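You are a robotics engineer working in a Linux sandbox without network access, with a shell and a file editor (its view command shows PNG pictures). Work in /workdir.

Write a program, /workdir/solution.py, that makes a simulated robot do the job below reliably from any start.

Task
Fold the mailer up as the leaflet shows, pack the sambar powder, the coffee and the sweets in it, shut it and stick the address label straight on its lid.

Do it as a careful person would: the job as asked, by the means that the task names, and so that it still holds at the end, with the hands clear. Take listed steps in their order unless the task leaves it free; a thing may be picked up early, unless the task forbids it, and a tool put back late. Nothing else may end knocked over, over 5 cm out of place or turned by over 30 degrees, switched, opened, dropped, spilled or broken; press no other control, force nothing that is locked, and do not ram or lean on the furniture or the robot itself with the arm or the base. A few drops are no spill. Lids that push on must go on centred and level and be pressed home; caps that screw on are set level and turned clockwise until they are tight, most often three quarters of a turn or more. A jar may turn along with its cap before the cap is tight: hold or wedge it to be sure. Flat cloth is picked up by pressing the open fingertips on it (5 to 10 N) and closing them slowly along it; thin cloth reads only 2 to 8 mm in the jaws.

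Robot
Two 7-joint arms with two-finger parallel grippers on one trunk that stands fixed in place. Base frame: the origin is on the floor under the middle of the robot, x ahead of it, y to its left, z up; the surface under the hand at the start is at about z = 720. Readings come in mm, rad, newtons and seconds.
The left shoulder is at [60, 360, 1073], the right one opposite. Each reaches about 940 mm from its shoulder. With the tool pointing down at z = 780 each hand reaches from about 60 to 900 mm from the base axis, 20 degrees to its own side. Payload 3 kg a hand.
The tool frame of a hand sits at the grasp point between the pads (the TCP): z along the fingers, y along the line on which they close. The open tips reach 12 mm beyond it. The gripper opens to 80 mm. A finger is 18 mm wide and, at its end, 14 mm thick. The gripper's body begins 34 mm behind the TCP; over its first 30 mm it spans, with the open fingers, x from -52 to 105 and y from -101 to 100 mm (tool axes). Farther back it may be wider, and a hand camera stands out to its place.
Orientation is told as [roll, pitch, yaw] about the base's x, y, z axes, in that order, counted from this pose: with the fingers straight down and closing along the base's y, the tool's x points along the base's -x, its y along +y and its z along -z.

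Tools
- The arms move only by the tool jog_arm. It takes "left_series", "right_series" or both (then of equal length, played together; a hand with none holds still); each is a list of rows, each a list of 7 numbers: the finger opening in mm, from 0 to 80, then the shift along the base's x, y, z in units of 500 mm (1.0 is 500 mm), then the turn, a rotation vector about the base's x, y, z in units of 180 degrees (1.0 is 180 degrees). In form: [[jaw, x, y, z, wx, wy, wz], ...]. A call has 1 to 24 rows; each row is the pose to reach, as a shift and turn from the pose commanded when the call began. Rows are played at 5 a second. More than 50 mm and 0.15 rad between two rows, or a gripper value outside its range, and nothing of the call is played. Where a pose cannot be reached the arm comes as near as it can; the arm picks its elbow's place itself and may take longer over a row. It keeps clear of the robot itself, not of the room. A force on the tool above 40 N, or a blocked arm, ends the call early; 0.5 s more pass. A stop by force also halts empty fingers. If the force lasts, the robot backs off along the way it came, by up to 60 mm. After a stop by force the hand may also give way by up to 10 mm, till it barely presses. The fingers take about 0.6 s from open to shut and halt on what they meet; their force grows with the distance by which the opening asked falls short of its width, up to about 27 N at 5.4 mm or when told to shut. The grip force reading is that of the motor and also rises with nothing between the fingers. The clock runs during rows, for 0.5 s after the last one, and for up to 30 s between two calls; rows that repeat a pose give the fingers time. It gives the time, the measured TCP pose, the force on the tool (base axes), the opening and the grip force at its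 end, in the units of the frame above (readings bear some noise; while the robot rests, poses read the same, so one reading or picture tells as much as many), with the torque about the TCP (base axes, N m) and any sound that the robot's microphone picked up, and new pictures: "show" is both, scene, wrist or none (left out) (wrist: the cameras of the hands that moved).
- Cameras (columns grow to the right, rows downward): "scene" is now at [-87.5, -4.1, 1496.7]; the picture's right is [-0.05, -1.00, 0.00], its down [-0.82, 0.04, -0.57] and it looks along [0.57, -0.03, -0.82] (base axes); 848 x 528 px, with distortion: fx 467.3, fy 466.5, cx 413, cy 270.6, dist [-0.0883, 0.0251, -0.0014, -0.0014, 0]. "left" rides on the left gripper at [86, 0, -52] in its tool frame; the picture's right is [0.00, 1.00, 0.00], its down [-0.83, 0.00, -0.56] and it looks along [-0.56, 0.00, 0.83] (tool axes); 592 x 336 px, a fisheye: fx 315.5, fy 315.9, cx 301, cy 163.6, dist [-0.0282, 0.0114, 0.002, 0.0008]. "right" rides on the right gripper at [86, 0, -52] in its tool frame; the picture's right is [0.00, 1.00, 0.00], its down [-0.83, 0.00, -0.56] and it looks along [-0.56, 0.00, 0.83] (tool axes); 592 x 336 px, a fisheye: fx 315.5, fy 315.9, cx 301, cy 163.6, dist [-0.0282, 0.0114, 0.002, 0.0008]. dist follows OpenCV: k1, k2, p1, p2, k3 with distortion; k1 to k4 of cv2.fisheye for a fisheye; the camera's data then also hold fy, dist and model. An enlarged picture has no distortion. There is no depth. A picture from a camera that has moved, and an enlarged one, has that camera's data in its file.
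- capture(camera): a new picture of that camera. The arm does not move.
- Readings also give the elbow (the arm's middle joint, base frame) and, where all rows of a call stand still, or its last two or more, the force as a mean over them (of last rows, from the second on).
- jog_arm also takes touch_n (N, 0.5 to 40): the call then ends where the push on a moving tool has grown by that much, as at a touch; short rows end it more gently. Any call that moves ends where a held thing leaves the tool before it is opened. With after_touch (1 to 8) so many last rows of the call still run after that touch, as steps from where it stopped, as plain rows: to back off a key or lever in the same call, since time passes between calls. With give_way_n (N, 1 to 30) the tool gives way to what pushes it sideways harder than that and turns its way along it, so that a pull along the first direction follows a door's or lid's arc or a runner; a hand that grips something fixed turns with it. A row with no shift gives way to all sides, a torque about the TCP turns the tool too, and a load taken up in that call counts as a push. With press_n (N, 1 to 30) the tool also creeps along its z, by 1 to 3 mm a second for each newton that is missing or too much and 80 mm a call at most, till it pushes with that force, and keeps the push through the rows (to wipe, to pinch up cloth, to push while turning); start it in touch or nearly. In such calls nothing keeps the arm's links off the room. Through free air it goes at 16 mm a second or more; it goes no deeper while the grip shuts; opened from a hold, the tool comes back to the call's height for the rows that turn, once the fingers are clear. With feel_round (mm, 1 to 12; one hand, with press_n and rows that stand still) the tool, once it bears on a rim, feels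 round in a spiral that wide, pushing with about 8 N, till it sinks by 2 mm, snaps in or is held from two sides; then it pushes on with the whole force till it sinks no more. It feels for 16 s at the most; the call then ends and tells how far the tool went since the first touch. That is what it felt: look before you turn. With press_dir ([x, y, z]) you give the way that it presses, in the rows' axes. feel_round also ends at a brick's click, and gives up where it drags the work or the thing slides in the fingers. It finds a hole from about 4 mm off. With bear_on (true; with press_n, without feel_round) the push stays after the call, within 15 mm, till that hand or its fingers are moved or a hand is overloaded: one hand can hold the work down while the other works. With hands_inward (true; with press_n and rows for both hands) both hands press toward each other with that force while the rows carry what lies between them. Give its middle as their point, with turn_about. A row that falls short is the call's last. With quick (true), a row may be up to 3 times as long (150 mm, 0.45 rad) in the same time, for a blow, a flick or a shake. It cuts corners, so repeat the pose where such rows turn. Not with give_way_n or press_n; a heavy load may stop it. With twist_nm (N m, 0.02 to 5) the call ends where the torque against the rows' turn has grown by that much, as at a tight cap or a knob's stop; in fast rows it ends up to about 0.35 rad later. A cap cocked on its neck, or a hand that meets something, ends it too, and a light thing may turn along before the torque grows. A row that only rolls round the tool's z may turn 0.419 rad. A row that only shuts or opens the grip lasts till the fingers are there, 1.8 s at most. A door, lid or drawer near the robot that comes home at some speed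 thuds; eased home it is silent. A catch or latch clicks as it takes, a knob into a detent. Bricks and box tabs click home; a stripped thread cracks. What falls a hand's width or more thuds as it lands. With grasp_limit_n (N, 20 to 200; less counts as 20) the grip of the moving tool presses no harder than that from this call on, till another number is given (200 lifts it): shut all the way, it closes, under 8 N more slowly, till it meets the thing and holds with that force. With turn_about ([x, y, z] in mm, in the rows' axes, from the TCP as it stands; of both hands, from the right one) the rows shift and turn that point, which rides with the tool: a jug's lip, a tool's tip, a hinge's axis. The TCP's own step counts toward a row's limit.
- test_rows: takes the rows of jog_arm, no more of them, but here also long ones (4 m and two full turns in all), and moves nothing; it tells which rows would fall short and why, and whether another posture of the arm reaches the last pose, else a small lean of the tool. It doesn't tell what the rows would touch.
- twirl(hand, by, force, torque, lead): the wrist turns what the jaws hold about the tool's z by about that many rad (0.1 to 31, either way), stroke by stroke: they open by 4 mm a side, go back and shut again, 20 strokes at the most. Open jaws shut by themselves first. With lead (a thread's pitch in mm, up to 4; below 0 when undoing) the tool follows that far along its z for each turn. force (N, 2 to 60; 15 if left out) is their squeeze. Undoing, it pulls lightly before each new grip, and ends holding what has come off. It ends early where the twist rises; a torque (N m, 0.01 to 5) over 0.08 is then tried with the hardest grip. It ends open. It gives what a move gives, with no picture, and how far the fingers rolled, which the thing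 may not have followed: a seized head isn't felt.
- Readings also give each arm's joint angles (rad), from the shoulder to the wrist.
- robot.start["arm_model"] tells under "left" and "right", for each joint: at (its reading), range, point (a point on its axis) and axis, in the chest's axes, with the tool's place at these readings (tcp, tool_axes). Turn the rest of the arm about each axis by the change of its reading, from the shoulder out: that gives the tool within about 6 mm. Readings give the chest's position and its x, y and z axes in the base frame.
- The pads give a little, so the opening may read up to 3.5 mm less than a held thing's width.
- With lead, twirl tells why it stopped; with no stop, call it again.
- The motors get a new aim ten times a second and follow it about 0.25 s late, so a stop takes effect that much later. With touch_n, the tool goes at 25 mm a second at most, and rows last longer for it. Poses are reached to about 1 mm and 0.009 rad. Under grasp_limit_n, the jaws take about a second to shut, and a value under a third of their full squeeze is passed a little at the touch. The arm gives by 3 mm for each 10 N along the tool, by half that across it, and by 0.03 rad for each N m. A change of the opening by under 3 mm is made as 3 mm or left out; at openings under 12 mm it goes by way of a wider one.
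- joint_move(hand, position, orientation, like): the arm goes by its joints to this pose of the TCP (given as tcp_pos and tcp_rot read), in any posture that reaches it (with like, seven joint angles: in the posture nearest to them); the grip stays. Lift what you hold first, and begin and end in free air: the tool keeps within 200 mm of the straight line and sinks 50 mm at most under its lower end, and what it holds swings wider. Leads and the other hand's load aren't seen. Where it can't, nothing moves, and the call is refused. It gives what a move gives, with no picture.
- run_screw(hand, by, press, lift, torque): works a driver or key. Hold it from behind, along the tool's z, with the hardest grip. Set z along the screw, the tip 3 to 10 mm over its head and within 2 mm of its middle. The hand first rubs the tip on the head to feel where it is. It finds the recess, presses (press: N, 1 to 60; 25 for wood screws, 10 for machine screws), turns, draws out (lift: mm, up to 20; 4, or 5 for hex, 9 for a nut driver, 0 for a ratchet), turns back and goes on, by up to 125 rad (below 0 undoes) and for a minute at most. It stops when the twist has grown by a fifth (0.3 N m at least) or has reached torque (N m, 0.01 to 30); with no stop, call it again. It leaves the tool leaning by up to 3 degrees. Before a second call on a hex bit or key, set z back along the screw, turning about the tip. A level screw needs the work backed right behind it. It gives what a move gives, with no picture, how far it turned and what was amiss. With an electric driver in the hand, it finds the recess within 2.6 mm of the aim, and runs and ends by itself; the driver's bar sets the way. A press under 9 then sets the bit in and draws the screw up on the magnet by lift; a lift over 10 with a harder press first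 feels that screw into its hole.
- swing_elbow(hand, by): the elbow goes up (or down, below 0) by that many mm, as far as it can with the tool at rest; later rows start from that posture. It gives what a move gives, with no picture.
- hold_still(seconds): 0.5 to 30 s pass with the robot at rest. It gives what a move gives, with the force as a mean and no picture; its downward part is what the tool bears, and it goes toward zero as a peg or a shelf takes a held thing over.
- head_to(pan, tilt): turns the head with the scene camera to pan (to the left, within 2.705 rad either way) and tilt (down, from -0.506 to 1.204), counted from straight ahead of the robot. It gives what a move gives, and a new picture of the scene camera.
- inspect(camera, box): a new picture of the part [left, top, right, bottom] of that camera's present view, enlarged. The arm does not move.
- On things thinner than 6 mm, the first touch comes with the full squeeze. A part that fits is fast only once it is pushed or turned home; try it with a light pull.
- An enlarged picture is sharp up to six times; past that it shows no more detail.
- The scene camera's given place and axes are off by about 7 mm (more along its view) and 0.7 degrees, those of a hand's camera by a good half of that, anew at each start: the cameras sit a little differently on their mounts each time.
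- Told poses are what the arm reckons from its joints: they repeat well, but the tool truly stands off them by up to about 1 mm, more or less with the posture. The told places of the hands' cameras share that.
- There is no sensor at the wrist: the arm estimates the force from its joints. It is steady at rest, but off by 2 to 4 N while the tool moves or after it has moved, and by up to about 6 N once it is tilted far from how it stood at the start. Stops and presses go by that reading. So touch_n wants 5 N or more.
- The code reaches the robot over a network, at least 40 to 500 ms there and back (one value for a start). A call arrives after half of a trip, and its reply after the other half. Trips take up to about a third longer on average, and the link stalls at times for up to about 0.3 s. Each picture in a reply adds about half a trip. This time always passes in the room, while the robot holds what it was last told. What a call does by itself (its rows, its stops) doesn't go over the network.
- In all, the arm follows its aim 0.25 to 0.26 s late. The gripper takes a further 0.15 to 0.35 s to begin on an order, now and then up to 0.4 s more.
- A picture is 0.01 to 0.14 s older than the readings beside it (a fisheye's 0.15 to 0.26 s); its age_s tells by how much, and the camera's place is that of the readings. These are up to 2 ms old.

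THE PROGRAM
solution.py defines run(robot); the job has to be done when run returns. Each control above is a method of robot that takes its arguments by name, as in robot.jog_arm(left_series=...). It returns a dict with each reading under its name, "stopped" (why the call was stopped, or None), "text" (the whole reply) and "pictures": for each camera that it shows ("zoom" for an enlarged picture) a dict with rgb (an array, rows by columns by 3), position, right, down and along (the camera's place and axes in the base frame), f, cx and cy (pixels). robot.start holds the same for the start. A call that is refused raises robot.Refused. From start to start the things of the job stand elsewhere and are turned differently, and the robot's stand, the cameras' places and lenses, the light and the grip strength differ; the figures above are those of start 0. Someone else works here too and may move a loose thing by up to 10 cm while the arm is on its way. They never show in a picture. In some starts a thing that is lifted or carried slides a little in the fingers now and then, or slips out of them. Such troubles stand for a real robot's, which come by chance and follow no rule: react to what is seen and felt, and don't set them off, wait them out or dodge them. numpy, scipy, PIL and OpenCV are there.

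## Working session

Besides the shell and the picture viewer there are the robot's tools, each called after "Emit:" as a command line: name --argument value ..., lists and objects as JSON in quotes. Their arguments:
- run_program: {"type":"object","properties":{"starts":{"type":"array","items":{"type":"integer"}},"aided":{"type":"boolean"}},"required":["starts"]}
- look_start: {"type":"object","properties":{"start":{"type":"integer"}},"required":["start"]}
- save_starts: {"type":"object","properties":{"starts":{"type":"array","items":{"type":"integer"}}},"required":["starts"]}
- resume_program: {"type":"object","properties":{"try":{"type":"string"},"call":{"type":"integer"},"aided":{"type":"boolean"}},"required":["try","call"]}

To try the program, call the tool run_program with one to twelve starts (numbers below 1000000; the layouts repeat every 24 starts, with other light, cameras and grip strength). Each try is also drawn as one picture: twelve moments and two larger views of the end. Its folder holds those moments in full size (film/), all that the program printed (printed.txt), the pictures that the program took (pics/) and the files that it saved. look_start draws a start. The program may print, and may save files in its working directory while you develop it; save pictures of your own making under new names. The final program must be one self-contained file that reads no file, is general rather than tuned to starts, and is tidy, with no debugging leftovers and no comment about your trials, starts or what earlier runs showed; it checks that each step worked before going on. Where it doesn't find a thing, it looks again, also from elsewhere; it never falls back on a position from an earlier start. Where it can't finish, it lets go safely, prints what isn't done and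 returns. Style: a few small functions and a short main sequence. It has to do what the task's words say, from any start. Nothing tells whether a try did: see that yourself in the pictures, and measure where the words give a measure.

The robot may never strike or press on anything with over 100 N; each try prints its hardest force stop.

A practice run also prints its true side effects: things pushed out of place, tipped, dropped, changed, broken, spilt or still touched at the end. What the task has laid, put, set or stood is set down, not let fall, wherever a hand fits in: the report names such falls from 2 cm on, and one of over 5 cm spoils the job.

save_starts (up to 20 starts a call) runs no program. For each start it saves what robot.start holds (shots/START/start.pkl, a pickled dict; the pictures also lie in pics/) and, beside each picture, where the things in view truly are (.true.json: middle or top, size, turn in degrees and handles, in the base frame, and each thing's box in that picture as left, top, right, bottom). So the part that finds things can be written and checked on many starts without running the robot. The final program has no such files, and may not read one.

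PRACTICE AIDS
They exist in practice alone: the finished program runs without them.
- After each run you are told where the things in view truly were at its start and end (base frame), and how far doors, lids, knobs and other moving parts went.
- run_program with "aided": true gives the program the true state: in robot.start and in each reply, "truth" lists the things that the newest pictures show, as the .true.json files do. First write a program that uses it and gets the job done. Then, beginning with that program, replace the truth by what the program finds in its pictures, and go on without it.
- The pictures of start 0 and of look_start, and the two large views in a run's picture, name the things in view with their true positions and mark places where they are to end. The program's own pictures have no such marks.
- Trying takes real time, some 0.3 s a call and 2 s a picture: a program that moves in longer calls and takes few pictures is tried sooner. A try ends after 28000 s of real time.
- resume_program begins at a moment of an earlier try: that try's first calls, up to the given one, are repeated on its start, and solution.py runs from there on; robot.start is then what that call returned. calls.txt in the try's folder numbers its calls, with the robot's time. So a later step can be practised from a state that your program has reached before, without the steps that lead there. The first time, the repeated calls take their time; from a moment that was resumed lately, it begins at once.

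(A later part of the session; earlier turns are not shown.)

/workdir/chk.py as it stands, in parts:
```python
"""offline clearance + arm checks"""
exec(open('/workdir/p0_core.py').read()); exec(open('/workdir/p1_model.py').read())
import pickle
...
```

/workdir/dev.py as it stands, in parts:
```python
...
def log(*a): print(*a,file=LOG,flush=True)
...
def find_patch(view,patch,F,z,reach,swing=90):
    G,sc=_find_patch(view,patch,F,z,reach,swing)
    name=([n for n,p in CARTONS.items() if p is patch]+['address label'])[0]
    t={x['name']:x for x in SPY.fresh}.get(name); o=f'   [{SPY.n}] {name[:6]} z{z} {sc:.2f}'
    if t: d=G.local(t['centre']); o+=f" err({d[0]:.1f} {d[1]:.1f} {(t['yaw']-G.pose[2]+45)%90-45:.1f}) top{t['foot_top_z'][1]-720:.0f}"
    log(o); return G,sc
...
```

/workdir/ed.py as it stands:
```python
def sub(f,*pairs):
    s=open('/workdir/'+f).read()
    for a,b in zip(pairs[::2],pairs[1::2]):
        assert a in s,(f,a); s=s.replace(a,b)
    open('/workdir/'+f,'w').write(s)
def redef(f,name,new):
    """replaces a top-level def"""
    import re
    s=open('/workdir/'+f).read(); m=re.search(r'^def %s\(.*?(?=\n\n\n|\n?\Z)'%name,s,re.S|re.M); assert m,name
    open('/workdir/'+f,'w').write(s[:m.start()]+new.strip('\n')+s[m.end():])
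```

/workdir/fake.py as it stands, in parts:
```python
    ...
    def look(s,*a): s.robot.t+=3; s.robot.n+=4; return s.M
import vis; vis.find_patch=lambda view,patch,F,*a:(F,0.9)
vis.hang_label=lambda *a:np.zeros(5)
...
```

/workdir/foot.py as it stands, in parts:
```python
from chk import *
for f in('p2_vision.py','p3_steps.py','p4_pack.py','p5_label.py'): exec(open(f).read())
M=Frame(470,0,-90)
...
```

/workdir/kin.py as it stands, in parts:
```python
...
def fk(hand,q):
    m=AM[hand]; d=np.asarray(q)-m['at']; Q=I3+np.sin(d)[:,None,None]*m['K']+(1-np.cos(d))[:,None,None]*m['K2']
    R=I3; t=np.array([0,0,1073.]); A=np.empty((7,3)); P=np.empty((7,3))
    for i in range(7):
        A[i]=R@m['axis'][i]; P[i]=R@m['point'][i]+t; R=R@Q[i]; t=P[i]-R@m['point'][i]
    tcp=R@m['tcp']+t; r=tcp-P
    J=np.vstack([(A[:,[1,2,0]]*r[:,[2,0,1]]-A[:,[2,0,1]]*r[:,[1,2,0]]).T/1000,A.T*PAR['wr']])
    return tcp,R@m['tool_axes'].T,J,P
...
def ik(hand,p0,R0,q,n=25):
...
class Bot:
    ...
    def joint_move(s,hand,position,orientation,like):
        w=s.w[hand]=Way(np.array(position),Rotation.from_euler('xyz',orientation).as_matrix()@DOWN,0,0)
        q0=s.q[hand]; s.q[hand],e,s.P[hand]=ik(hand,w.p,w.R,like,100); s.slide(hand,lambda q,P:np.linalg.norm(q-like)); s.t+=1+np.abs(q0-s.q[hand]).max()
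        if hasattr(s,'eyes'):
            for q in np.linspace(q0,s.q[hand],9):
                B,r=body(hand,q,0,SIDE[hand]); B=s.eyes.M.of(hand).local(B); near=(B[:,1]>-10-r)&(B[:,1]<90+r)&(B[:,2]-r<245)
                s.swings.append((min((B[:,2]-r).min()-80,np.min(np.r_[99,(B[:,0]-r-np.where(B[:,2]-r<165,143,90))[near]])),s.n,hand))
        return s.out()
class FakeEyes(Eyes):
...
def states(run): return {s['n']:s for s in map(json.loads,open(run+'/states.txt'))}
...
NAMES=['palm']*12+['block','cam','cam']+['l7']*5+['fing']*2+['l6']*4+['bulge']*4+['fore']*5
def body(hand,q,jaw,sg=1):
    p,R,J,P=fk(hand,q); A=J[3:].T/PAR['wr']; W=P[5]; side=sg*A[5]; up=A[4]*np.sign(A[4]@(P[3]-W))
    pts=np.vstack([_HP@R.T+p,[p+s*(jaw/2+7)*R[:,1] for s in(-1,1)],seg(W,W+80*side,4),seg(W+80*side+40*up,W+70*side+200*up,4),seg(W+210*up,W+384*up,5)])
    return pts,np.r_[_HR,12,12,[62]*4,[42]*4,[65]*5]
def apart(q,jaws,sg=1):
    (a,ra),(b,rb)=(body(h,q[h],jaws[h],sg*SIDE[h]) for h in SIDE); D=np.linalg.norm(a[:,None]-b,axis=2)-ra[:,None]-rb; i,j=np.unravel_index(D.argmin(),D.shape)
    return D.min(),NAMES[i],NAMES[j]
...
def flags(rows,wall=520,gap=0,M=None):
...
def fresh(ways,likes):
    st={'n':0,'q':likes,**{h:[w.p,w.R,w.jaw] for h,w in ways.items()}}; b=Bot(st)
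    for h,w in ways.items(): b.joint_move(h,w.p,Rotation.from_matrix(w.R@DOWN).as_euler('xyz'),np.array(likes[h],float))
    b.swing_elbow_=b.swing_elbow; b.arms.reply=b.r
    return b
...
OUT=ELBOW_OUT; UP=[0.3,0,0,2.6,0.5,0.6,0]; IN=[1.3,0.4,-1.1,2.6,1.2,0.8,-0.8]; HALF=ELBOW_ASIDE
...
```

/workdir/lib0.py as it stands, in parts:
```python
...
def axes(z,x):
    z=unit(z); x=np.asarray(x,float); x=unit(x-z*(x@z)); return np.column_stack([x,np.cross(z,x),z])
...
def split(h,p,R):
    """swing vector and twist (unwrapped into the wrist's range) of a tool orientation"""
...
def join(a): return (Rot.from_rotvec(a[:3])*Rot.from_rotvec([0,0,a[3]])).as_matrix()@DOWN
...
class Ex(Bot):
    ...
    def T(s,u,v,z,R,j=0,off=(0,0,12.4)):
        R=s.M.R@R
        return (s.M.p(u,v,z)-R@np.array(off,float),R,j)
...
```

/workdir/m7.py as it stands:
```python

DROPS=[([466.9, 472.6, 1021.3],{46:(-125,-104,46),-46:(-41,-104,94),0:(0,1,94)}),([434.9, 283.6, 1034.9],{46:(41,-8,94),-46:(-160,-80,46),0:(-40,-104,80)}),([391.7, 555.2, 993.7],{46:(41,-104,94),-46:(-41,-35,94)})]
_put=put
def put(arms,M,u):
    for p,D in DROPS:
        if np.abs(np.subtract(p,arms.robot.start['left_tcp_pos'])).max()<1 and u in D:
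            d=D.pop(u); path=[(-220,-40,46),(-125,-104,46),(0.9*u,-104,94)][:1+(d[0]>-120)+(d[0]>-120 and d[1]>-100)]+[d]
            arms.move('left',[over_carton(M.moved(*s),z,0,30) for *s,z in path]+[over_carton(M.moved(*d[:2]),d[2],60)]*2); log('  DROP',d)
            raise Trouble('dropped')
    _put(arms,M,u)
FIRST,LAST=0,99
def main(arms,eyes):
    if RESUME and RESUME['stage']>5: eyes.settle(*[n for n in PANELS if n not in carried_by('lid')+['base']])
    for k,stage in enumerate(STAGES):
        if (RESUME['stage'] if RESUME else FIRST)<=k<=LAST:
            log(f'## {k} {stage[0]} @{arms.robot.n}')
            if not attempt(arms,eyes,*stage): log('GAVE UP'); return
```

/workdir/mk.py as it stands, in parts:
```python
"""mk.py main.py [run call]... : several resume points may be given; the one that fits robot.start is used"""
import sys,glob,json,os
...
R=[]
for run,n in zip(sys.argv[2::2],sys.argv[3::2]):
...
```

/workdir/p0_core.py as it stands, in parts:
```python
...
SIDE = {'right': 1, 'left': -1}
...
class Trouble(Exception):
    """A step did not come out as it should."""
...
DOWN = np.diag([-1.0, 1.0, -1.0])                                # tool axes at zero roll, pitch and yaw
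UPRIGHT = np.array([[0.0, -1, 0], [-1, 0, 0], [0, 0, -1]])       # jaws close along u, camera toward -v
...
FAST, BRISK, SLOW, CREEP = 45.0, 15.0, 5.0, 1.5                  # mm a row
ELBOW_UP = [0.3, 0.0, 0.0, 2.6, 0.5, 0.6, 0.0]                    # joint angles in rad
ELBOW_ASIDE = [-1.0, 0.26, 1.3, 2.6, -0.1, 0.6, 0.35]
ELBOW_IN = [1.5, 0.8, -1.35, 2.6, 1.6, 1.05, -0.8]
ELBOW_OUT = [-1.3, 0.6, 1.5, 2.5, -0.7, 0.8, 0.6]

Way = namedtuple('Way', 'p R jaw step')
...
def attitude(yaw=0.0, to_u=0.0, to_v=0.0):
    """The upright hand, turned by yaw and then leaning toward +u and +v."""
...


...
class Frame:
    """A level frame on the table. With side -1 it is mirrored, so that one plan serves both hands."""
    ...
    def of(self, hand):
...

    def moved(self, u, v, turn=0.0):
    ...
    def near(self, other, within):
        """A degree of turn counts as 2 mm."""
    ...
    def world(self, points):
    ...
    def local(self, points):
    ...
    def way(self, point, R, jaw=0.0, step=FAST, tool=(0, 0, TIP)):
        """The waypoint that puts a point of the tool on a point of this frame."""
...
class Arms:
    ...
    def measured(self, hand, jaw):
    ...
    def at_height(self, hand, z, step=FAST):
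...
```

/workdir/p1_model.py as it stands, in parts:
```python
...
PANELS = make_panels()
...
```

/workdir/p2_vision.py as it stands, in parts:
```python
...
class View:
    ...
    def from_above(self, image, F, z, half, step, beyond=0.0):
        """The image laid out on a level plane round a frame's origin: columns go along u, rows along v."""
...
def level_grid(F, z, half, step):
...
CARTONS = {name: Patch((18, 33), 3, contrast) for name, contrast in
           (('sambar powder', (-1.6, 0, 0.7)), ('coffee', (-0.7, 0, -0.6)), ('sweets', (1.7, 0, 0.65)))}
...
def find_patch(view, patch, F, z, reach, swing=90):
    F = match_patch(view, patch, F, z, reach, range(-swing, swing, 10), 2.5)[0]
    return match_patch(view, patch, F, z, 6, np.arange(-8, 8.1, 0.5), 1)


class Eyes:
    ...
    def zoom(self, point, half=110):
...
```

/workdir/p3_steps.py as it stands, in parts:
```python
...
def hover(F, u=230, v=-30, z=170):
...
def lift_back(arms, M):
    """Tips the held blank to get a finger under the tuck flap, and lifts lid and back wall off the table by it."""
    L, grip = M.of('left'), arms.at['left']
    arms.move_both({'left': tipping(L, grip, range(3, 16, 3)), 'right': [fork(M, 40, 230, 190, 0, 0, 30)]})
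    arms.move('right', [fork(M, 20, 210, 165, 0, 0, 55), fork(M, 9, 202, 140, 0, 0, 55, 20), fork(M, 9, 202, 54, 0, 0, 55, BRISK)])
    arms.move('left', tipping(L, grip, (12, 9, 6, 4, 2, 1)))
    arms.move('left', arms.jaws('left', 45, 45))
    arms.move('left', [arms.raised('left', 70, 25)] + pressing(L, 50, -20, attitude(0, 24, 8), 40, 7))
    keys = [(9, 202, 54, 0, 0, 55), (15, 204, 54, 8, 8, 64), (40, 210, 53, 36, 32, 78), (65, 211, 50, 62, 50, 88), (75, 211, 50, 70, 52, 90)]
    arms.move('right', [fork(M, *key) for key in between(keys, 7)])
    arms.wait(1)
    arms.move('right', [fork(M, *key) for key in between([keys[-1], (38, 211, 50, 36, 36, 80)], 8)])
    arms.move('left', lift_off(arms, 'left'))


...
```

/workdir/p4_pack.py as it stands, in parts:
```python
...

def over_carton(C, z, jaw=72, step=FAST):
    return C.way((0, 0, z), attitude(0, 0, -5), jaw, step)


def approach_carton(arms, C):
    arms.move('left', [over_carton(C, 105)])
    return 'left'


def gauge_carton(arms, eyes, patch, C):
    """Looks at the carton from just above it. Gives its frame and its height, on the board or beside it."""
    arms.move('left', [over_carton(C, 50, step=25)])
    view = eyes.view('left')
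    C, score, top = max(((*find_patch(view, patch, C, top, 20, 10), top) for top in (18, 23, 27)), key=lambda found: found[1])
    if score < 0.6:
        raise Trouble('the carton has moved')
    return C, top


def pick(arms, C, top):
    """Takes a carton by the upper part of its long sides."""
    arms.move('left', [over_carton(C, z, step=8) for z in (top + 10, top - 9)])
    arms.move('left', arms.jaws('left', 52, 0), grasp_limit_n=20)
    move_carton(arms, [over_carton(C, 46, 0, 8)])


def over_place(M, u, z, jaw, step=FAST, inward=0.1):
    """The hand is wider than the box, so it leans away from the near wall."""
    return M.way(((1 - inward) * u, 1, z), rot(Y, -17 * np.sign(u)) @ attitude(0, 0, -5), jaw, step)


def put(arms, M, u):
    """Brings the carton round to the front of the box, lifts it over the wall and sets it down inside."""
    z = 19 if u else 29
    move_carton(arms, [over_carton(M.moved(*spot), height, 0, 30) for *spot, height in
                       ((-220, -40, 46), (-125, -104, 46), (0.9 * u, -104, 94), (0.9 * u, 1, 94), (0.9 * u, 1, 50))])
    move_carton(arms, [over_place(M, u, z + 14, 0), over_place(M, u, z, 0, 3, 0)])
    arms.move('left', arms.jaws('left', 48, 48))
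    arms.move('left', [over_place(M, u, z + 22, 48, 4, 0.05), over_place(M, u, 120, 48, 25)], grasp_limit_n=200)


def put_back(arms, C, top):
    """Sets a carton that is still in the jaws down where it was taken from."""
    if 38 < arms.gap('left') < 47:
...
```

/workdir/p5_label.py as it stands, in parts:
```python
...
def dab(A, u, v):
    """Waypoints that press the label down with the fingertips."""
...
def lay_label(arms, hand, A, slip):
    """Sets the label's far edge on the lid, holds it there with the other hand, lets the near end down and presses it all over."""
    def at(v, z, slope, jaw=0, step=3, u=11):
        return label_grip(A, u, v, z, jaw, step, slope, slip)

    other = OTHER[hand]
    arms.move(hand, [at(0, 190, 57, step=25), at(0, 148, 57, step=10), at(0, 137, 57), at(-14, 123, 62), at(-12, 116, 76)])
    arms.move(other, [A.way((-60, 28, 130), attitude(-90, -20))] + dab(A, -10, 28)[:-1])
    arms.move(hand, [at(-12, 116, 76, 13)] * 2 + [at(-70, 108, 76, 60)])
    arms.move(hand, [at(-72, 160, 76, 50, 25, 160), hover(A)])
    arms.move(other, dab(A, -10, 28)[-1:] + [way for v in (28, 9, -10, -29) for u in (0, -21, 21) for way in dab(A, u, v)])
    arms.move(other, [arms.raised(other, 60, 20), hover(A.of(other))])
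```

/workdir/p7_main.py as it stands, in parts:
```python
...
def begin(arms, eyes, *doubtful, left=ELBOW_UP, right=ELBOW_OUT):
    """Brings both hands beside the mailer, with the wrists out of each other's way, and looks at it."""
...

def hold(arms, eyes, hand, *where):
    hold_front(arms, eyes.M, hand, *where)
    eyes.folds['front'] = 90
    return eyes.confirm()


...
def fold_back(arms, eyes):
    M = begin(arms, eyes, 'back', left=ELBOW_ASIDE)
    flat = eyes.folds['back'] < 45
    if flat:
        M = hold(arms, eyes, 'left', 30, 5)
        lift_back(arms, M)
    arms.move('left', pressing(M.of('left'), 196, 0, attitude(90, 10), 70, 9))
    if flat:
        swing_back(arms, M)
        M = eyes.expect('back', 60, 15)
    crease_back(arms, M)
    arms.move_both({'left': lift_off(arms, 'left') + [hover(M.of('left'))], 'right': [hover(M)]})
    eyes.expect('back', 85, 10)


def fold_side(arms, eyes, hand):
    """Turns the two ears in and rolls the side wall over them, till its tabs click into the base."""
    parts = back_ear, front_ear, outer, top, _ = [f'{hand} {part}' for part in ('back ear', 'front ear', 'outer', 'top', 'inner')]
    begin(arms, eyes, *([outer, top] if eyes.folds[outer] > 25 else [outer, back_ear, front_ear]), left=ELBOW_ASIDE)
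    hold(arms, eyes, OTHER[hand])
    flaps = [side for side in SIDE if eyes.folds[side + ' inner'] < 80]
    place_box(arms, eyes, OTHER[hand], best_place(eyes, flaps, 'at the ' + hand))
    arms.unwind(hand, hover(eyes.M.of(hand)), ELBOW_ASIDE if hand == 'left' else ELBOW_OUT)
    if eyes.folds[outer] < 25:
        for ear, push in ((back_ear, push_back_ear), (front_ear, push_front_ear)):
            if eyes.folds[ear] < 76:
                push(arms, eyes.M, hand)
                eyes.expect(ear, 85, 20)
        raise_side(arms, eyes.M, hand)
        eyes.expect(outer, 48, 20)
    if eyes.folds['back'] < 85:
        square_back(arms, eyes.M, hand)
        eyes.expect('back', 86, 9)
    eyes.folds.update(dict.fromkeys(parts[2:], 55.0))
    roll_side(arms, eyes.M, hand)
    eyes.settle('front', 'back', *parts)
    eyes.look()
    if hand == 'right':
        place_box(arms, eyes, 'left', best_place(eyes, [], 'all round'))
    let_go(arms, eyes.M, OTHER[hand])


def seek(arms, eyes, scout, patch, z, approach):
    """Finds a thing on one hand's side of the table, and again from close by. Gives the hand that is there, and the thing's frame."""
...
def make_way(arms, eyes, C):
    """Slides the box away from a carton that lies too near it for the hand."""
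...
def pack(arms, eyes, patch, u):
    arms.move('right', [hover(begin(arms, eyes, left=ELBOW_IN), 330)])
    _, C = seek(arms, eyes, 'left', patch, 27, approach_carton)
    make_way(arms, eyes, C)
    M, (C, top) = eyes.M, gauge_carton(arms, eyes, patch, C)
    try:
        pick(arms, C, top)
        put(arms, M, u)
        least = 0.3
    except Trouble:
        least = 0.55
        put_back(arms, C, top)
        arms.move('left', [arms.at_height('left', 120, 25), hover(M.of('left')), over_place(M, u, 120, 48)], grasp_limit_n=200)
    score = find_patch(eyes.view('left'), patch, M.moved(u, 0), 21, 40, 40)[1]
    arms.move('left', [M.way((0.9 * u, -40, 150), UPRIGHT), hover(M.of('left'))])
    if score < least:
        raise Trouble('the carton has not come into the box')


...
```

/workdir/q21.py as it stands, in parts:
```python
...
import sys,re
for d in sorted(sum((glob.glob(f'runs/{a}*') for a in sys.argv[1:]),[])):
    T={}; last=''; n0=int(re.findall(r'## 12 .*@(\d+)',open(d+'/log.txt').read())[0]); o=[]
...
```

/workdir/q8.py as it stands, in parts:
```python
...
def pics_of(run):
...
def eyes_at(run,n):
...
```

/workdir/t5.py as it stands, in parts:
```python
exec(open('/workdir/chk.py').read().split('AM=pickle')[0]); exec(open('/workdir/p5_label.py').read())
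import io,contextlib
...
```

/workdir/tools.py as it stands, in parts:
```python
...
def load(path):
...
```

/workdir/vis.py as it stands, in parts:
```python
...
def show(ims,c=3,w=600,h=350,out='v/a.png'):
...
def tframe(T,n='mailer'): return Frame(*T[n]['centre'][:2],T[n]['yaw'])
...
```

```bash
cd /workdir && export OMP_NUM_THREADS=1; python3 - <<'E'
from q8 import *
ims=[]
for r,n in (('088/26',328),('088/26',331),('088/34',332),('088/34',335)):
    e=eyes_at(r,n); v=e.V[0]; C=tframe(e.T,'sambar powder'); ims.append(v.picture['rgb'])
    print(r,n,[(C.local(F.origin)[:2].round(),round(s,2)) for p in CARTONS.values() for F,s in [find_patch(v,p,C,27,100)]])
PP=pics_of('runs/088_start29'); N=[n for n in PP if 445<n<=460 and PP[n][0].endswith('left.png')]; print(N)
ims=ims[:2]+[load(PP[n][0])['rgb'] for n in N[-4:]]
show(ims,3,450,255)
E
sed -n '/## 8/,$p' runs/088_start29/log.txt | sed -n '10,19p'; python3 - <<'E'
from kin import *
for r,n in (('088_start27',105),('085_start51',161),('088_start32',0)):
    if not n: break
    s=states('runs/'+r)[n]; q={h:np.array(s['q'][h]) for h in SIDE}; print(q,apart(q,{'left':40,'right':80}))
    (a,ra),(b,rb)=(body(h,q[h],40,SIDE[h]) for h in SIDE); D=np.linalg.norm(a[:,None]-b,axis=2)-ra[:,None]-rb
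    print(sorted({(NAMES[i],NAMES[j]):round(D[i,j]) for i,j in sorted(np.ndindex(D.shape),key=lambda ij:-D[ij])}.items(),key=lambda kv:kv[1])[:4])
E
```

```text
088/26 328 [(array([ 1., -0.]), 0.97), (array([-12.,  55.]), 0.92), (array([-31.,   7.]), 0.25)]
088/26 331 [(array([0., 0.]), 0.95), (array([-12.,  55.]), 0.88), (array([-35.,   8.]), 0.3)]
088/34 332 [(array([-1.,  0.]), 0.98), (array([-5., 54.]), 0.97), (array([27.,  9.]), 0.3)]
088/34 335 [(array([0., 0.]), 0.96), (array([-4., 54.]), 0.85), (array([31., 10.]), 0.33)]
[448, 451, 454, 457, 460]
  [423] >> Could not pack the sweets: the carton has not come into the box
[444]  t=762 Q0.84 M(511 -35 -92)
   [448] sweets z27 0.16 err(-4.6 71.6 -2.5) top18
   [451] sweets z27 0.90 err(6.5 2.7 0.5) top18
   [454] sweets z27 0.52 err(-37.5 5.3 -0.5) top18
   [457] sweets z27 0.44 err(-41.5 6.3 -0.5) top18
   [460] sweets z27 0.25 err(241.0 283.6 -0.5) top18
  [460] >> Could not pack the sweets: it is nowhere to be seen
[481]  t=817 Q0.85 M(511 -35 -92)
   [485] sweets z27 0.17 err(-14.8 70.7 2.5) top18
{'right': array([-0.48,  1.17,  1.29,  1.9 , -0.53,  0.65, -0.45]), 'left': array([-1.86, -0.68,  2.28,  2.45,  1.49,  0.93, -0.92])} (np.float64(-2.0953313762259427), 'fing', 'l6')
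[(('fing', 'l6'), 12), (('palm', 'l6'), 16), (('palm', 'bulge'), 24), (('fing', 'bulge'), 52)]
{'right': array([-0.57,  1.14,  1.31,  1.98, -0.5 ,  0.64, -0.48]), 'left': array([-1.76, -0.69,  2.33,  2.4 ,  1.38,  0.78, -0.68])} (np.float64(-4.570035924244465), 'fing', 'l6')
[(('palm', 'l6'), -4), (('palm', 'bulge'), 14), (('fing', 'l6'), 15), (('fing', 'bulge'), 63)]
```

View /workdir/v/a.png

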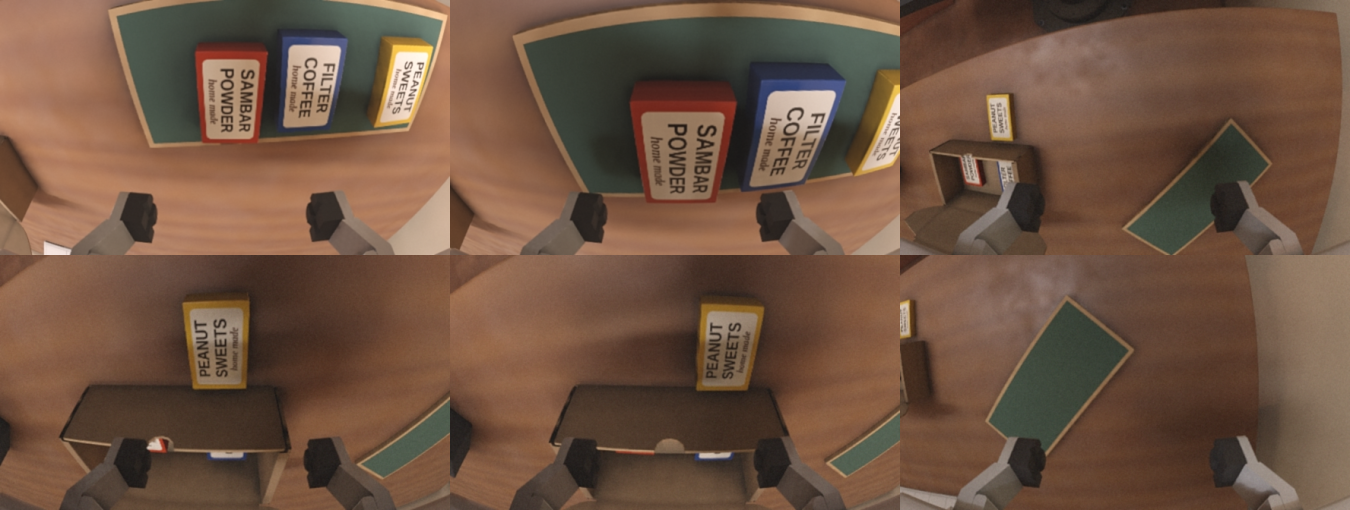

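```bash
cd /workdir && export OMP_NUM_THREADS=1; cat > q22.py <<'E'
"""all carton views of some runs: score of the best match and whether it is the true one"""
from q8 import *
import re,pickle,os
from multiprocessing import Pool
def job(d):
    r=d[5:].replace('_start','/'); L=open(d+'/log.txt').read(); O=[]
    for n in sorted({int(a) for a in re.findall(r'\[(\d+)\] (?:sam|cof|swe)\w+ z27',L)})[:16]:
        e=eyes_at(r,n); v=e.V[0]; T={t['name']:t for t in e.PP[n][1]}; h=v.eye[2]-720
        F=Frame(*(v.eye+v.axes[2]*(h-27)/-v.axes[2,2])[:2],-90)
        for name,p in CARTONS.items():
            G,s=find_patch(v,p,F,Z0,130 if h<250 else 300); t=T.get(name)
            O.append((r,n,name,round(h),round(s,2),t and round(np.hypot(*G.local(t['centre'])[:2])),t and round(np.abs(F.local(t['centre'])[:2]).max()),t and t['foot_top_z'][1]-720))
    return O
Z0=float(sys.argv[1])
O=sum(Pool(2).map(job,[f'runs/{a}' for a in '088_start26 088_start29 088_start32 088_start34 085_start33 085_start35 084_start31 085_start53'.split()]),[])
good=[o for o in O if o[5] is not None and o[5]<16 and o[7]!=21]; bad=[o for o in O if o[5] is not None and o[5]>=16 and o[6]<(120 if o[3]<250 else 280) and o[7]!=21]
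print(len(good),'low',sorted(good,key=lambda o:o[4])[:5]); print('missed',bad[:8]); print('false',sorted([o for o in O if o[5] is not None and o[5]>=16],key=lambda o:-o[4])[:4])
E
python3 q22.py 27; python3 q22.py 23; python3 - <<'E'
from q8 import *
e=eyes_at('088/29',454); v=e.V[0]; C=tframe(e.T,'sweets')
print([round(find_patch(v,CARTONS['sweets'],C,z,15,10)[1],2) for z in (18,23,27)]); print(v.from_above(v.colours,C.moved(0,28),18,(28,0),4)[0].T)
E
```

```text
194 low [('085/33', 328, 'sambar powder', 107, 0.47, 7, 34, 18.0), ('085/33', 354, 'sambar powder', 107, 0.47, 7, 34, 18.0), ('085/33', 380, 'sambar powder', 107, 0.47, 6, 34, 18.0), ('088/32', 368, 'sambar powder', 107, 0.49, 8, 33, 18.0), ('085/35', 355, 'coffee', 107, 0.51, 14, 34, 18.0)]
missed [('088/29', 454, 'sweets', 162, 0.53, 38, 15, 18.0), ('088/29', 457, 'sweets', 162, 0.46, 42, 37, 18.0), ('088/32', 295, 'sambar powder', 162, 0.71, 41, 20, 27.0), ('088/32', 298, 'sambar powder', 350, 0.53, 66, 275, 27.0), ('088/32', 304, 'sambar powder', 162, 0.7, 41, 19, 27.0), ('088/32', 307, 'sambar powder', 107, 0.66, 40, 24, 27.0)]
false [('088/32', 295, 'sambar powder', 162, 0.71, 41, 20, 27.0), ('088/32', 304, 'sambar powder', 162, 0.7, 41, 19, 27.0), ('088/32', 307, 'sambar powder', 107, 0.66, 40, 24, 27.0), ('085/35', 355, 'sambar powder', 107, 0.59, 421, 272, 21.0)]
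195 low [('088/34', 335, 'sweets', 107, 0.49, 9, 123, 27.0), ('084/31', 349, 'sweets', 351, 0.5, 5, 105, 27.0), ('084/31', 285, 'sweets', 350, 0.52, 5, 104, 27.0), ('084/31', 317, 'sweets', 351, 0.52, 5, 105, 27.0), ('084/31', 378, 'sweets', 351, 0.52, 5, 105, 27.0)]
missed [('088/32', 298, 'sambar powder', 350, 0.53, 63, 275, 27.0)]
false [('085/35', 355, 'sambar powder', 107, 0.59, 423, 272, 21.0), ('084/31', 325, 'sambar powder', 101, 0.55, 358, 395, 21.0), ('088/32', 298, 'sambar powder', 350, 0.53, 63, 275, 27.0), ('085/53', 298, 'sweets', 107, 0.53, 93, 148, 27.0)]
[0.29, 0.31, 0.31]
[[-0.25 -0.08 -0.08 -0.25 -0.26 -0.33 -0.15 -0.47 -0.24 -0.4  -0.43 -0.11 -0.26 -0.2  -0.22]
 [-0.35 -0.35 -0.4  -0.48 -0.41 -0.49 -0.49 -0.54 -0.5  -0.53 -0.43 -0.34 -0.3  -0.26 -0.26]
 [-0.11 -0.09 -0.05 -0.03 -0.08 -0.06 -0.08 -0.07 -0.08 -0.06 -0.13 -0.1  -0.11 -0.12 -0.14]]
```

```bash
cd /workdir && export OMP_NUM_THREADS=1; python3 - <<'E'
from ed import *
sub('p2_vision.py','range(-swing, swing, 10), 2.5)[0]','range(-swing, swing + 1, 5), 2)[0]','np.arange(-8, 8.1, 0.5), 1)','np.arange(-5, 5.1, 0.5), 1)')
E
time python3 q22.py 23; cat > k15.py <<'E'
from kin import *
import k6,itertools,re
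from multiprocessing import Pool
SRC=re.search(r'def lift_back.*?\n\n\n',open('p3_steps.py').read(),re.S).group(0)
b0=vis.begin
PO={'ASIDE':HALF,'OUT':OUT,'UP':UP,'MID':[-0.4,0.1,0.7,2.6,0.2,0.6,0.2]}
def job(a):
    po,hold=a; vis.begin=lambda a,e,*d,**k:b0(a,e,*d,left=PO[po])
    exec(SRC.replace('50, -20, attitude(0, 24, 8)',hold),vis.__dict__); o=f'{po} {hold}:'
    for pose in ((510,-110,-86),(500,0,-92),(480,110,-97),(458,168,-97),(470,200,-99)):
        M=Frame(*pose); b=fresh({h:hover(M.of(h)) for h in SIDE},{'left':UP,'right':OUT}); e=FakeEyes(b,{'M':pose,'folds':dict.fromkeys(PANELS,0)},None)
        fold_back(b.arms,e); F=flags(b.rows,575+max(0,M.pose[1]+50),gap=-99,M=M)
        g=min(apart(r['Q'],{h:r['w'][h].jaw for h in SIDE}) for r in b.rows if r['step']=='lift_back')
        o+=f" | {g[0]:.0f} "+' '.join(k.replace('_back','') for k in F)
    return o
print('\n'.join(Pool(2).map(job,list(itertools.product(('ASIDE','MID'),('50, -20, attitude(0, 24, 8)','70, -20, attitude(0, 24, 8)','70, -20, attitude(0, 10, 8)','70, -28, attitude(0, 24, 0)'))))))
M=Frame(458,168,-97); s=states('runs/088_start27')[105]; B,r=body('right',np.array(s['q']['right']),80); print(M.local(B[22:30]).round())
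E
python3 k15.py | cut -c1-230
```

```text
200 low [('085/35', 352, 'sweets', 162, 0.24, 15, 177, 27.0), ('088/29', 448, 'sweets', 350, 0.26, 5, 369, 18.0), ('084/31', 349, 'sweets', 351, 0.5, 4, 105, 27.0), ('088/26', 370, 'sweets', 107, 0.52, 9, 140, 27.0), ('084/31', 285, 'sweets', 350, 0.52, 5, 104, 27.0)]
missed [('088/32', 298, 'sambar powder', 350, 0.56, 49, 275, 27.0)]
false [('085/35', 355, 'sambar powder', 107, 0.6, 428, 272, 21.0), ('088/32', 395, 'sambar powder', 162, 0.57, 563, 555, 21.0), ('088/32', 298, 'sambar powder', 350, 0.56, 49, 275, 27.0), ('084/31', 325, 'sambar powder', 101, 0.55, 358, 395, 21.0)]
ASIDE 50, -20, attitude(0, 24, 8): | 100  | 100  | 93  | 77  | 63 
ASIDE 70, -20, attitude(0, 24, 8): | 109  | 109  | 103  | 87  | 74 
ASIDE 70, -20, attitude(0, 10, 8): | 82  | 82  | 82  | 82  | 82 
ASIDE 70, -28, attitude(0, 24, 0): | 114  | 114  | 114  | 99  | 80 
MID 50, -20, attitude(0, 24, 8): | 100  | 90  | 53  | 35  | 33 
MID 70, -20, attitude(0, 24, 8): | 109  | 99  | 63  | 46  | 45 
MID 70, -20, attitude(0, 10, 8): | 82  | 82  | 82  | 79  | 71 
MID 70, -28, attitude(0, 24, 0): | 114  | 114  | 66  | 38  | 41 
[[253. 109. 339.]
 [243.  90. 356.]
 [234.  72. 372.]
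 [225.  53. 389.]
 [262.  48. 403.]
 [312.  43. 421.]
 [362.  38. 438.]
 [412.  33. 456.]]
real	2m30.495s
user	4m43.219s
sys	0m8.375s
```

```bash
cd /workdir && export OMP_NUM_THREADS=1; python3 - <<'E'
from kin import *
import re
for run in ('088_start27','088_start32'):
    S=states('runs/'+run); n0=int(re.search(r'## 3 .*@(\d+)',open(f'runs/{run}/log.txt').read()).group(1)); last=None
    pose=S[n0]['extra']['M']; b=Bot(S[n0]); b.r.update({h+'_joint angles':b.q[h] for h in SIDE}); b.arms.reply=b.r; e=FakeEyes(b,S[n0]['extra'],None); fold_back(b.arms,e); print(run,np.round(pose))
    K=[q['left'] for q in b.calls.values()]
    for n in range(n0,n0+28):
        q=np.array(S[n]['q']['left'])
        if last is None or np.abs(q-last).max()>0.05:
            p=fk('left',q)[0]; k=min(K[3:],key=lambda k:np.linalg.norm(fk('left',k)[0]-p))
            print(n,p.round(),q,np.round(S[n]['elbow']['left']),'kin',fk('left',k)[3][3].round()); last=q
E
```

```text
088_start27 [457. 163. -97.]
78 [458. 399. 901.] [-0.38  0.03  0.17  2.5   0.35  0.97 -0.54] [ 149.  380. 1387.] kin [ 133.  446. 1380.]
80 [458. 400. 901.] [-0.76  0.03  0.56  2.5   0.34  0.97 -0.53] [ 148.  384. 1387.] kin [ 117.  512. 1357.]
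81 [458. 400. 901.] [-1.56  0.12  1.35  2.5   0.23  0.94 -0.44] [ 141.  414. 1385.] kin [ 117.  512. 1357.]
92 [407. 201. 772.] [-1.74 -0.46  2.38  2.63  1.28  0.4  -2.24] [ 149.  179. 1329.] kin [ 255.  411. 1330.]
99 [409. 218. 805.] [-1.88 -0.27  2.31  2.68  1.31  0.54 -2.47] [ 160.  249. 1363.] kin [ 222.  509. 1315.]
101 [408. 201. 773.] [-1.77 -0.45  2.39  2.63  1.29  0.4  -2.26] [ 153.  183. 1332.] kin [ 255.  411. 1330.]
103 [435. 192. 751.] [-1.86 -0.67  2.27  2.46  1.47  0.93 -0.91] [ 188.  151. 1289.] kin [ 286.  446. 1293.]
088_start32 [483. 110. -96.]
78 [479. 347. 901.] [-0.32  0.06  0.24  2.46  0.4   0.94 -0.45] [ 160.  373. 1384.] kin [ 148.  492. 1358.]
80 [481. 347. 901.] [-0.73  0.07  0.65  2.46  0.36  0.93 -0.41] [ 160.  382. 1383.] kin [ 148.  492. 1358.]
81 [482. 347. 902.] [-1.41  0.23  1.32  2.47  0.15  0.88 -0.24] [ 154.  439. 1376.] kin [ 154.  443. 1375.]
92 [432. 147. 772.] [-0.17  0.44  0.51  2.57 -0.66  0.2  -0.73] [ 264.  354. 1328.] kin [ 277.  394. 1315.]
99 [434. 165. 805.] [-0.75  0.53  0.94  2.67 -0.51  0.15 -1.06] [ 252.  448. 1322.] kin [ 257.  480. 1304.]
101 [433. 149. 773.] [-0.18  0.44  0.52  2.58 -0.64  0.18 -0.76] [ 264.  356. 1328.] kin [ 277.  394. 1315.]
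103 [460. 138. 751.] [-0.34  0.62  0.68  2.47  0.23  0.24 -0.04] [ 300.  389. 1292.] kin [ 307.  418. 1279.]
```

```bash
cd /workdir && export OMP_NUM_THREADS=1; grep joint_move runs/088_start27/calls.txt | sed -n '6,8p' | cut -c1-250; python3 - <<'E'
from kin import *
import re
E=[]
for d in sorted(glob.glob('runs/08[458]_*')):
    S=states(d); C={int(l.split()[0]):l for l in open(d+'/calls.txt') if l.split()[0].isdigit()}
    for st in (3,4,5):
        m=re.search(r'## %d .*@(\d+)'%st,open(d+'/log.txt').read())
        if not m: continue
        n=int(m.group(1))+2
        while 'joint_move' in C[n+1]: n+=1
        s=S[n]; p,R,_=map(np.array,s['left']); q=np.array(s['q']['left']); q1=ik('left',p,R,HALF,100)[0]
        b=Bot(s); b.joint_move('left',p,Rotation.from_matrix(R@DOWN).as_euler('xyz'),np.array(HALF))
        E.append((p[1],*[fk('left',k)[3][3][1] for k in (q,q1,b.q['left'])],*[np.linalg.norm(k-HALF) for k in (q,q1,b.q['left'])]))
print(np.array(sorted(E))[::4])
E
```

```text
48 59.3 s joint_move
80 117.2 s joint_move
81 119.1 s joint_move
[[120.22 460.59 431.12 446.48   0.49   0.48   0.46]
 [160.95 427.14 448.26 470.73   0.64   0.56   0.52]
 [185.2  441.01 452.78 459.17   0.34   0.32   0.31]
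 [204.07 436.27 458.1  471.12   0.52   0.46   0.45]
 [210.5  451.77 463.48 463.48   0.36   0.35   0.35]
 [275.77 445.06 475.84 482.93   0.61   0.55   0.55]
 [276.47 452.18 478.9  486.06   0.58   0.55   0.55]
 [290.17 452.71 482.49 482.49   0.61   0.58   0.58]
 [296.56 439.94 481.66 489.     0.71   0.64   0.64]
 [316.68 500.68 487.06 487.06   0.66   0.66   0.66]
 [329.38 429.3  488.92 504.     0.85   0.76   0.76]
 [350.48 435.81 493.13 500.68   0.86   0.8    0.8 ]
 [398.96 416.97 502.9  510.55   1.04   0.96   0.96]]
```

```bash
cd /workdir && export OMP_NUM_THREADS=1 && python3 - <<'E'
from ed import *
sub('p5_label.py',"at(0, 190, 57, step=25), at(0, 148, 57, step=10), at(0, 137, 57), at(-14, 123, 62), at(-12, 116, 76)]","at(-5, 190, 54, step=25), at(-5, 146, 54, step=10), at(-5, 135, 54), at(-19, 121, 60), at(-17, 110, 76)]",
"[at(-12, 116, 76, 13)] * 2 + [at(-70, 108, 76, 60)]","[at(-17, 110, 76, 13)] * 2 + [at(-70, 105, 76, 60)]","(-60, 28, 130)","(-60, 35, 130)","dab(A, -10, 28)","dab(A, -10, 35)")
sub('p0_core.py','''ELBOW_UP = [0.3, 0.0, 0.0, 2.6, 0.5, 0.6, 0.0]                    # joint angles in rad
ELBOW_ASIDE = [-1.0, 0.26, 1.3, 2.6, -0.1, 0.6, 0.35]
ELBOW_IN = [1.5, 0.8, -1.35, 2.6, 1.6, 1.05, -0.8]
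ELBOW_OUT = [-1.3, 0.6, 1.5, 2.5, -0.7, 0.8, 0.6]
''','''ELBOW_UP = np.array([0.3, 0.0, 0.0, 2.6, 0.5, 0.6, 0.0])         # joint angles in rad
ELBOW_ASIDE = np.array([-1.0, 0.26, 1.3, 2.6, -0.1, 0.6, 0.35])
ELBOW_IN = np.array([1.5, 0.8, -1.35, 2.6, 1.6, 1.05, -0.8])
ELBOW_OUT = np.array([-1.3, 0.6, 1.5, 2.5, -0.7, 0.8, 0.6])
''')
sub('p7_main.py','''def hold(arms''','''def aside(M):
    """The left elbow goes the farther out, the farther to the left the mailer lies."""
    return ELBOW_ASIDE + np.clip((M.pose[1] - 60) / 140, 0, 1) * (ELBOW_OUT - ELBOW_ASIDE)


def hold(arms''',"left=ELBOW_ASIDE)","left=aside(eyes.M))","ELBOW_ASIDE if hand == 'left' else","aside(eyes.M) if hand == 'left' else")
redef('p4_pack.py','gauge_carton','''
def gauge_carton(arms, eyes, patch, C):
    """Looks at the carton from just above it. Gives its frame and its height, on the board or beside it."""
    for _ in range(3):
        arms.move('left', [over_carton(C, 50, 80, 25)])
        view = eyes.view('left')
        aim, (C, score, top) = C, max(((*find_patch(view, patch, C, top, 60, 30), top) for top in (18, 23, 27)), key=lambda found: found[1])
        if score < 0.75:
            break
        shift = elbow_room(view, C, top)
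        if abs(shift) > 4:
            shove(arms, over_carton(C, top, 0), C.moved(shift, 0).origin - C.origin)
            C = C.moved(shift, 0)
        elif C.near(aim, 12):
            return C, top
    raise Trouble('the carton has moved')


def elbow_room(view, C, top):
    """How far sideways a carton has to go for a finger to fit between it and the next."""
    shift = 0.0
    for patch in CARTONS.values():
        other, score = find_patch(view, patch, C, top, 90)
        u, v, _ = C.local(level_grid(other, 0, (22, 38), 2)).reshape(-1, 3).T
        if score > 0.7 and not other.near(C, 20):
            shift -= np.sign(u.mean()) * (54 - np.abs(u[np.abs(v) < 14]).min(initial=54))
    return shift


def shove(arms, way, by):
    """Slides a carton under the shut fingertips, which the waypoint sets on its top."""
    arms.move('left', [way._replace(p=way.p + part * by + z * Z, step=step) for part, z, step in
                       ((0, 22, 25), (0, 22, 25), (0, 22, 25), (0, 4, 8), (0, -2, CREEP), (1, -2, 3), (1, 8, 3), (1, 22, 8))])
''')
sub('p4_pack.py','def over_carton(C, z, jaw=72, step=FAST):','def over_carton(C, z, jaw, step=FAST):',"[over_carton(C, 105)]","[over_carton(C, 105, 80)]",
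"""    arms.move('left', [over_carton(C, z, step=8) for z in (top + 10, top - 9)])
""","""    arms.move('left', [over_carton(C, top + 12, 60)] * 3 + [over_carton(C, top + 2, 60, 8), over_carton(C, top - 5, 60, 2)])
    if arms.measured('left', 0).p[2] > arms.at['left'].p[2] + 3:
        raise Trouble('a finger has come down on something')
    arms.move('left', [over_carton(C, top - 9, 60, 2)])
""")
redef('p7_main.py','pack','''
def stow(arms, eyes, patch, u, least):
    """Checks that the carton lies in the box, and slides one at the side into its place, clear of the lid's flaps."""
    M = eyes.M
    found, score = find_patch(eyes.view('left'), patch, M.moved(u, 0), 21, 40, 40)
    spot, goal = M.local(found.origin), M.moved(1.04 * u, 2)
    if score > 0.55 and spot[0] * u > 1200 and np.linalg.norm(goal.local(found.origin) / (4, 9, 1)) > 1:
        shove(arms, over_place(M.moved(0, spot[1]), spot[0], 24, 0, inward=0), goal.origin - found.origin)
    arms.move('left', [over_place(M, u, 120, 48, 25), M.way((0.9 * u, -40, 150), UPRIGHT), hover(M.of('left'))])
    if score < least:
        raise Trouble('the carton has not come into the box')


def pack(arms, eyes, patch, u):
    arms.move('right', [hover(begin(arms, eyes, left=ELBOW_IN), 330)])
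    _, C = seek(arms, eyes, 'left', patch, 24, approach_carton)
    make_way(arms, eyes, C)
    C, top = gauge_carton(arms, eyes, patch, C)
    pick(arms, C, top)
    try:
        put(arms, eyes.M, u)
    except Trouble:
        put_back(arms, C, top)
        arms.move('left', [arms.at_height('left', 120, 25), hover(eyes.M.of('left')), over_place(eyes.M, u, 120, 48)], grasp_limit_n=200)
        stow(arms, eyes, patch, u, 0.57)
    else:
        stow(arms, eyes, patch, u, 0.3)
''')
import json
P={s:json.loads(open(f'runs/069_start{s}/states.txt').readline())['left'][0] for s in (24,29,32)}
open('m7.py','w').write(f'''
DROPS=[({P[24]},{{46:(-125,-104,46),-46:(-58,1,94),0:(0,1,94)}}),({P[29]},{{46:(37,-8,94),0:(-40,-104,80)}})]
_put=put
def put(arms,M,u):
    for p,D in DROPS:
        if np.abs(np.subtract(p,arms.robot.start['left_tcp_pos'])).max()<1 and u in D:
            d=D.pop(u); path=[(-220,-40,46),(-125,-104,46),(0.9*u,-104,94)][:1+(d[0]>-120)+(d[0]>-120 and d[1]>-100)]+[d]
            arms.move('left',[over_carton(M.moved(*s),z,0,30) for *s,z in path]+[over_carton(M.moved(*d[:2]),d[2],60)]*2); log('  DROP',d)
            raise Trouble('dropped')
    _put(arms,M,u)
_lay=lay_label
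def lay_label(arms,hand,A,slip):
    mv=arms.move; o=[]
    def move(*a,**k):
        mv(*a,**k); EYES.zoom(A.world((0,0,80)),60); t=SPY.truth['address label']
        o.append(f"({{' '.join(f'{{x:.0f}}' for x in A.local(t['centre']))}} y{{t['yaw']-A.pose[2]:.0f}})")
    arms.move=move
    try: _lay(arms,hand,A,slip)
    finally: del arms.move; log('   LAY',*o)
_shove=shove
def shove(arms,way,by): log('   SHOVE',EYES.M.axes.T.dot(by).round(1)); _shove(arms,way,by)
'''+open('m5.py').read())
E
sed -i 's/vis.find_patch=lambda view,patch,F,\*a:(F,0.9)/&; Arms.measured=lambda s,h,j,m=Arms.measured:s.at[h] if hasattr(s,"at") else m(s,h,j)/' fake.py; python3 fake.py 2>&1 | tail -9; python3 mk.py m7.py
```

```text
pack the sambar powder True 416 253
pack the coffee True 450 284
pack the sweets True 484 315
fold the right wing True 528 341
fold the left wing True 572 367
fold the tuck flap True 605 384
shut the lid True 648 405
peel the label off True 674 424
stick the label on True 751 449
```

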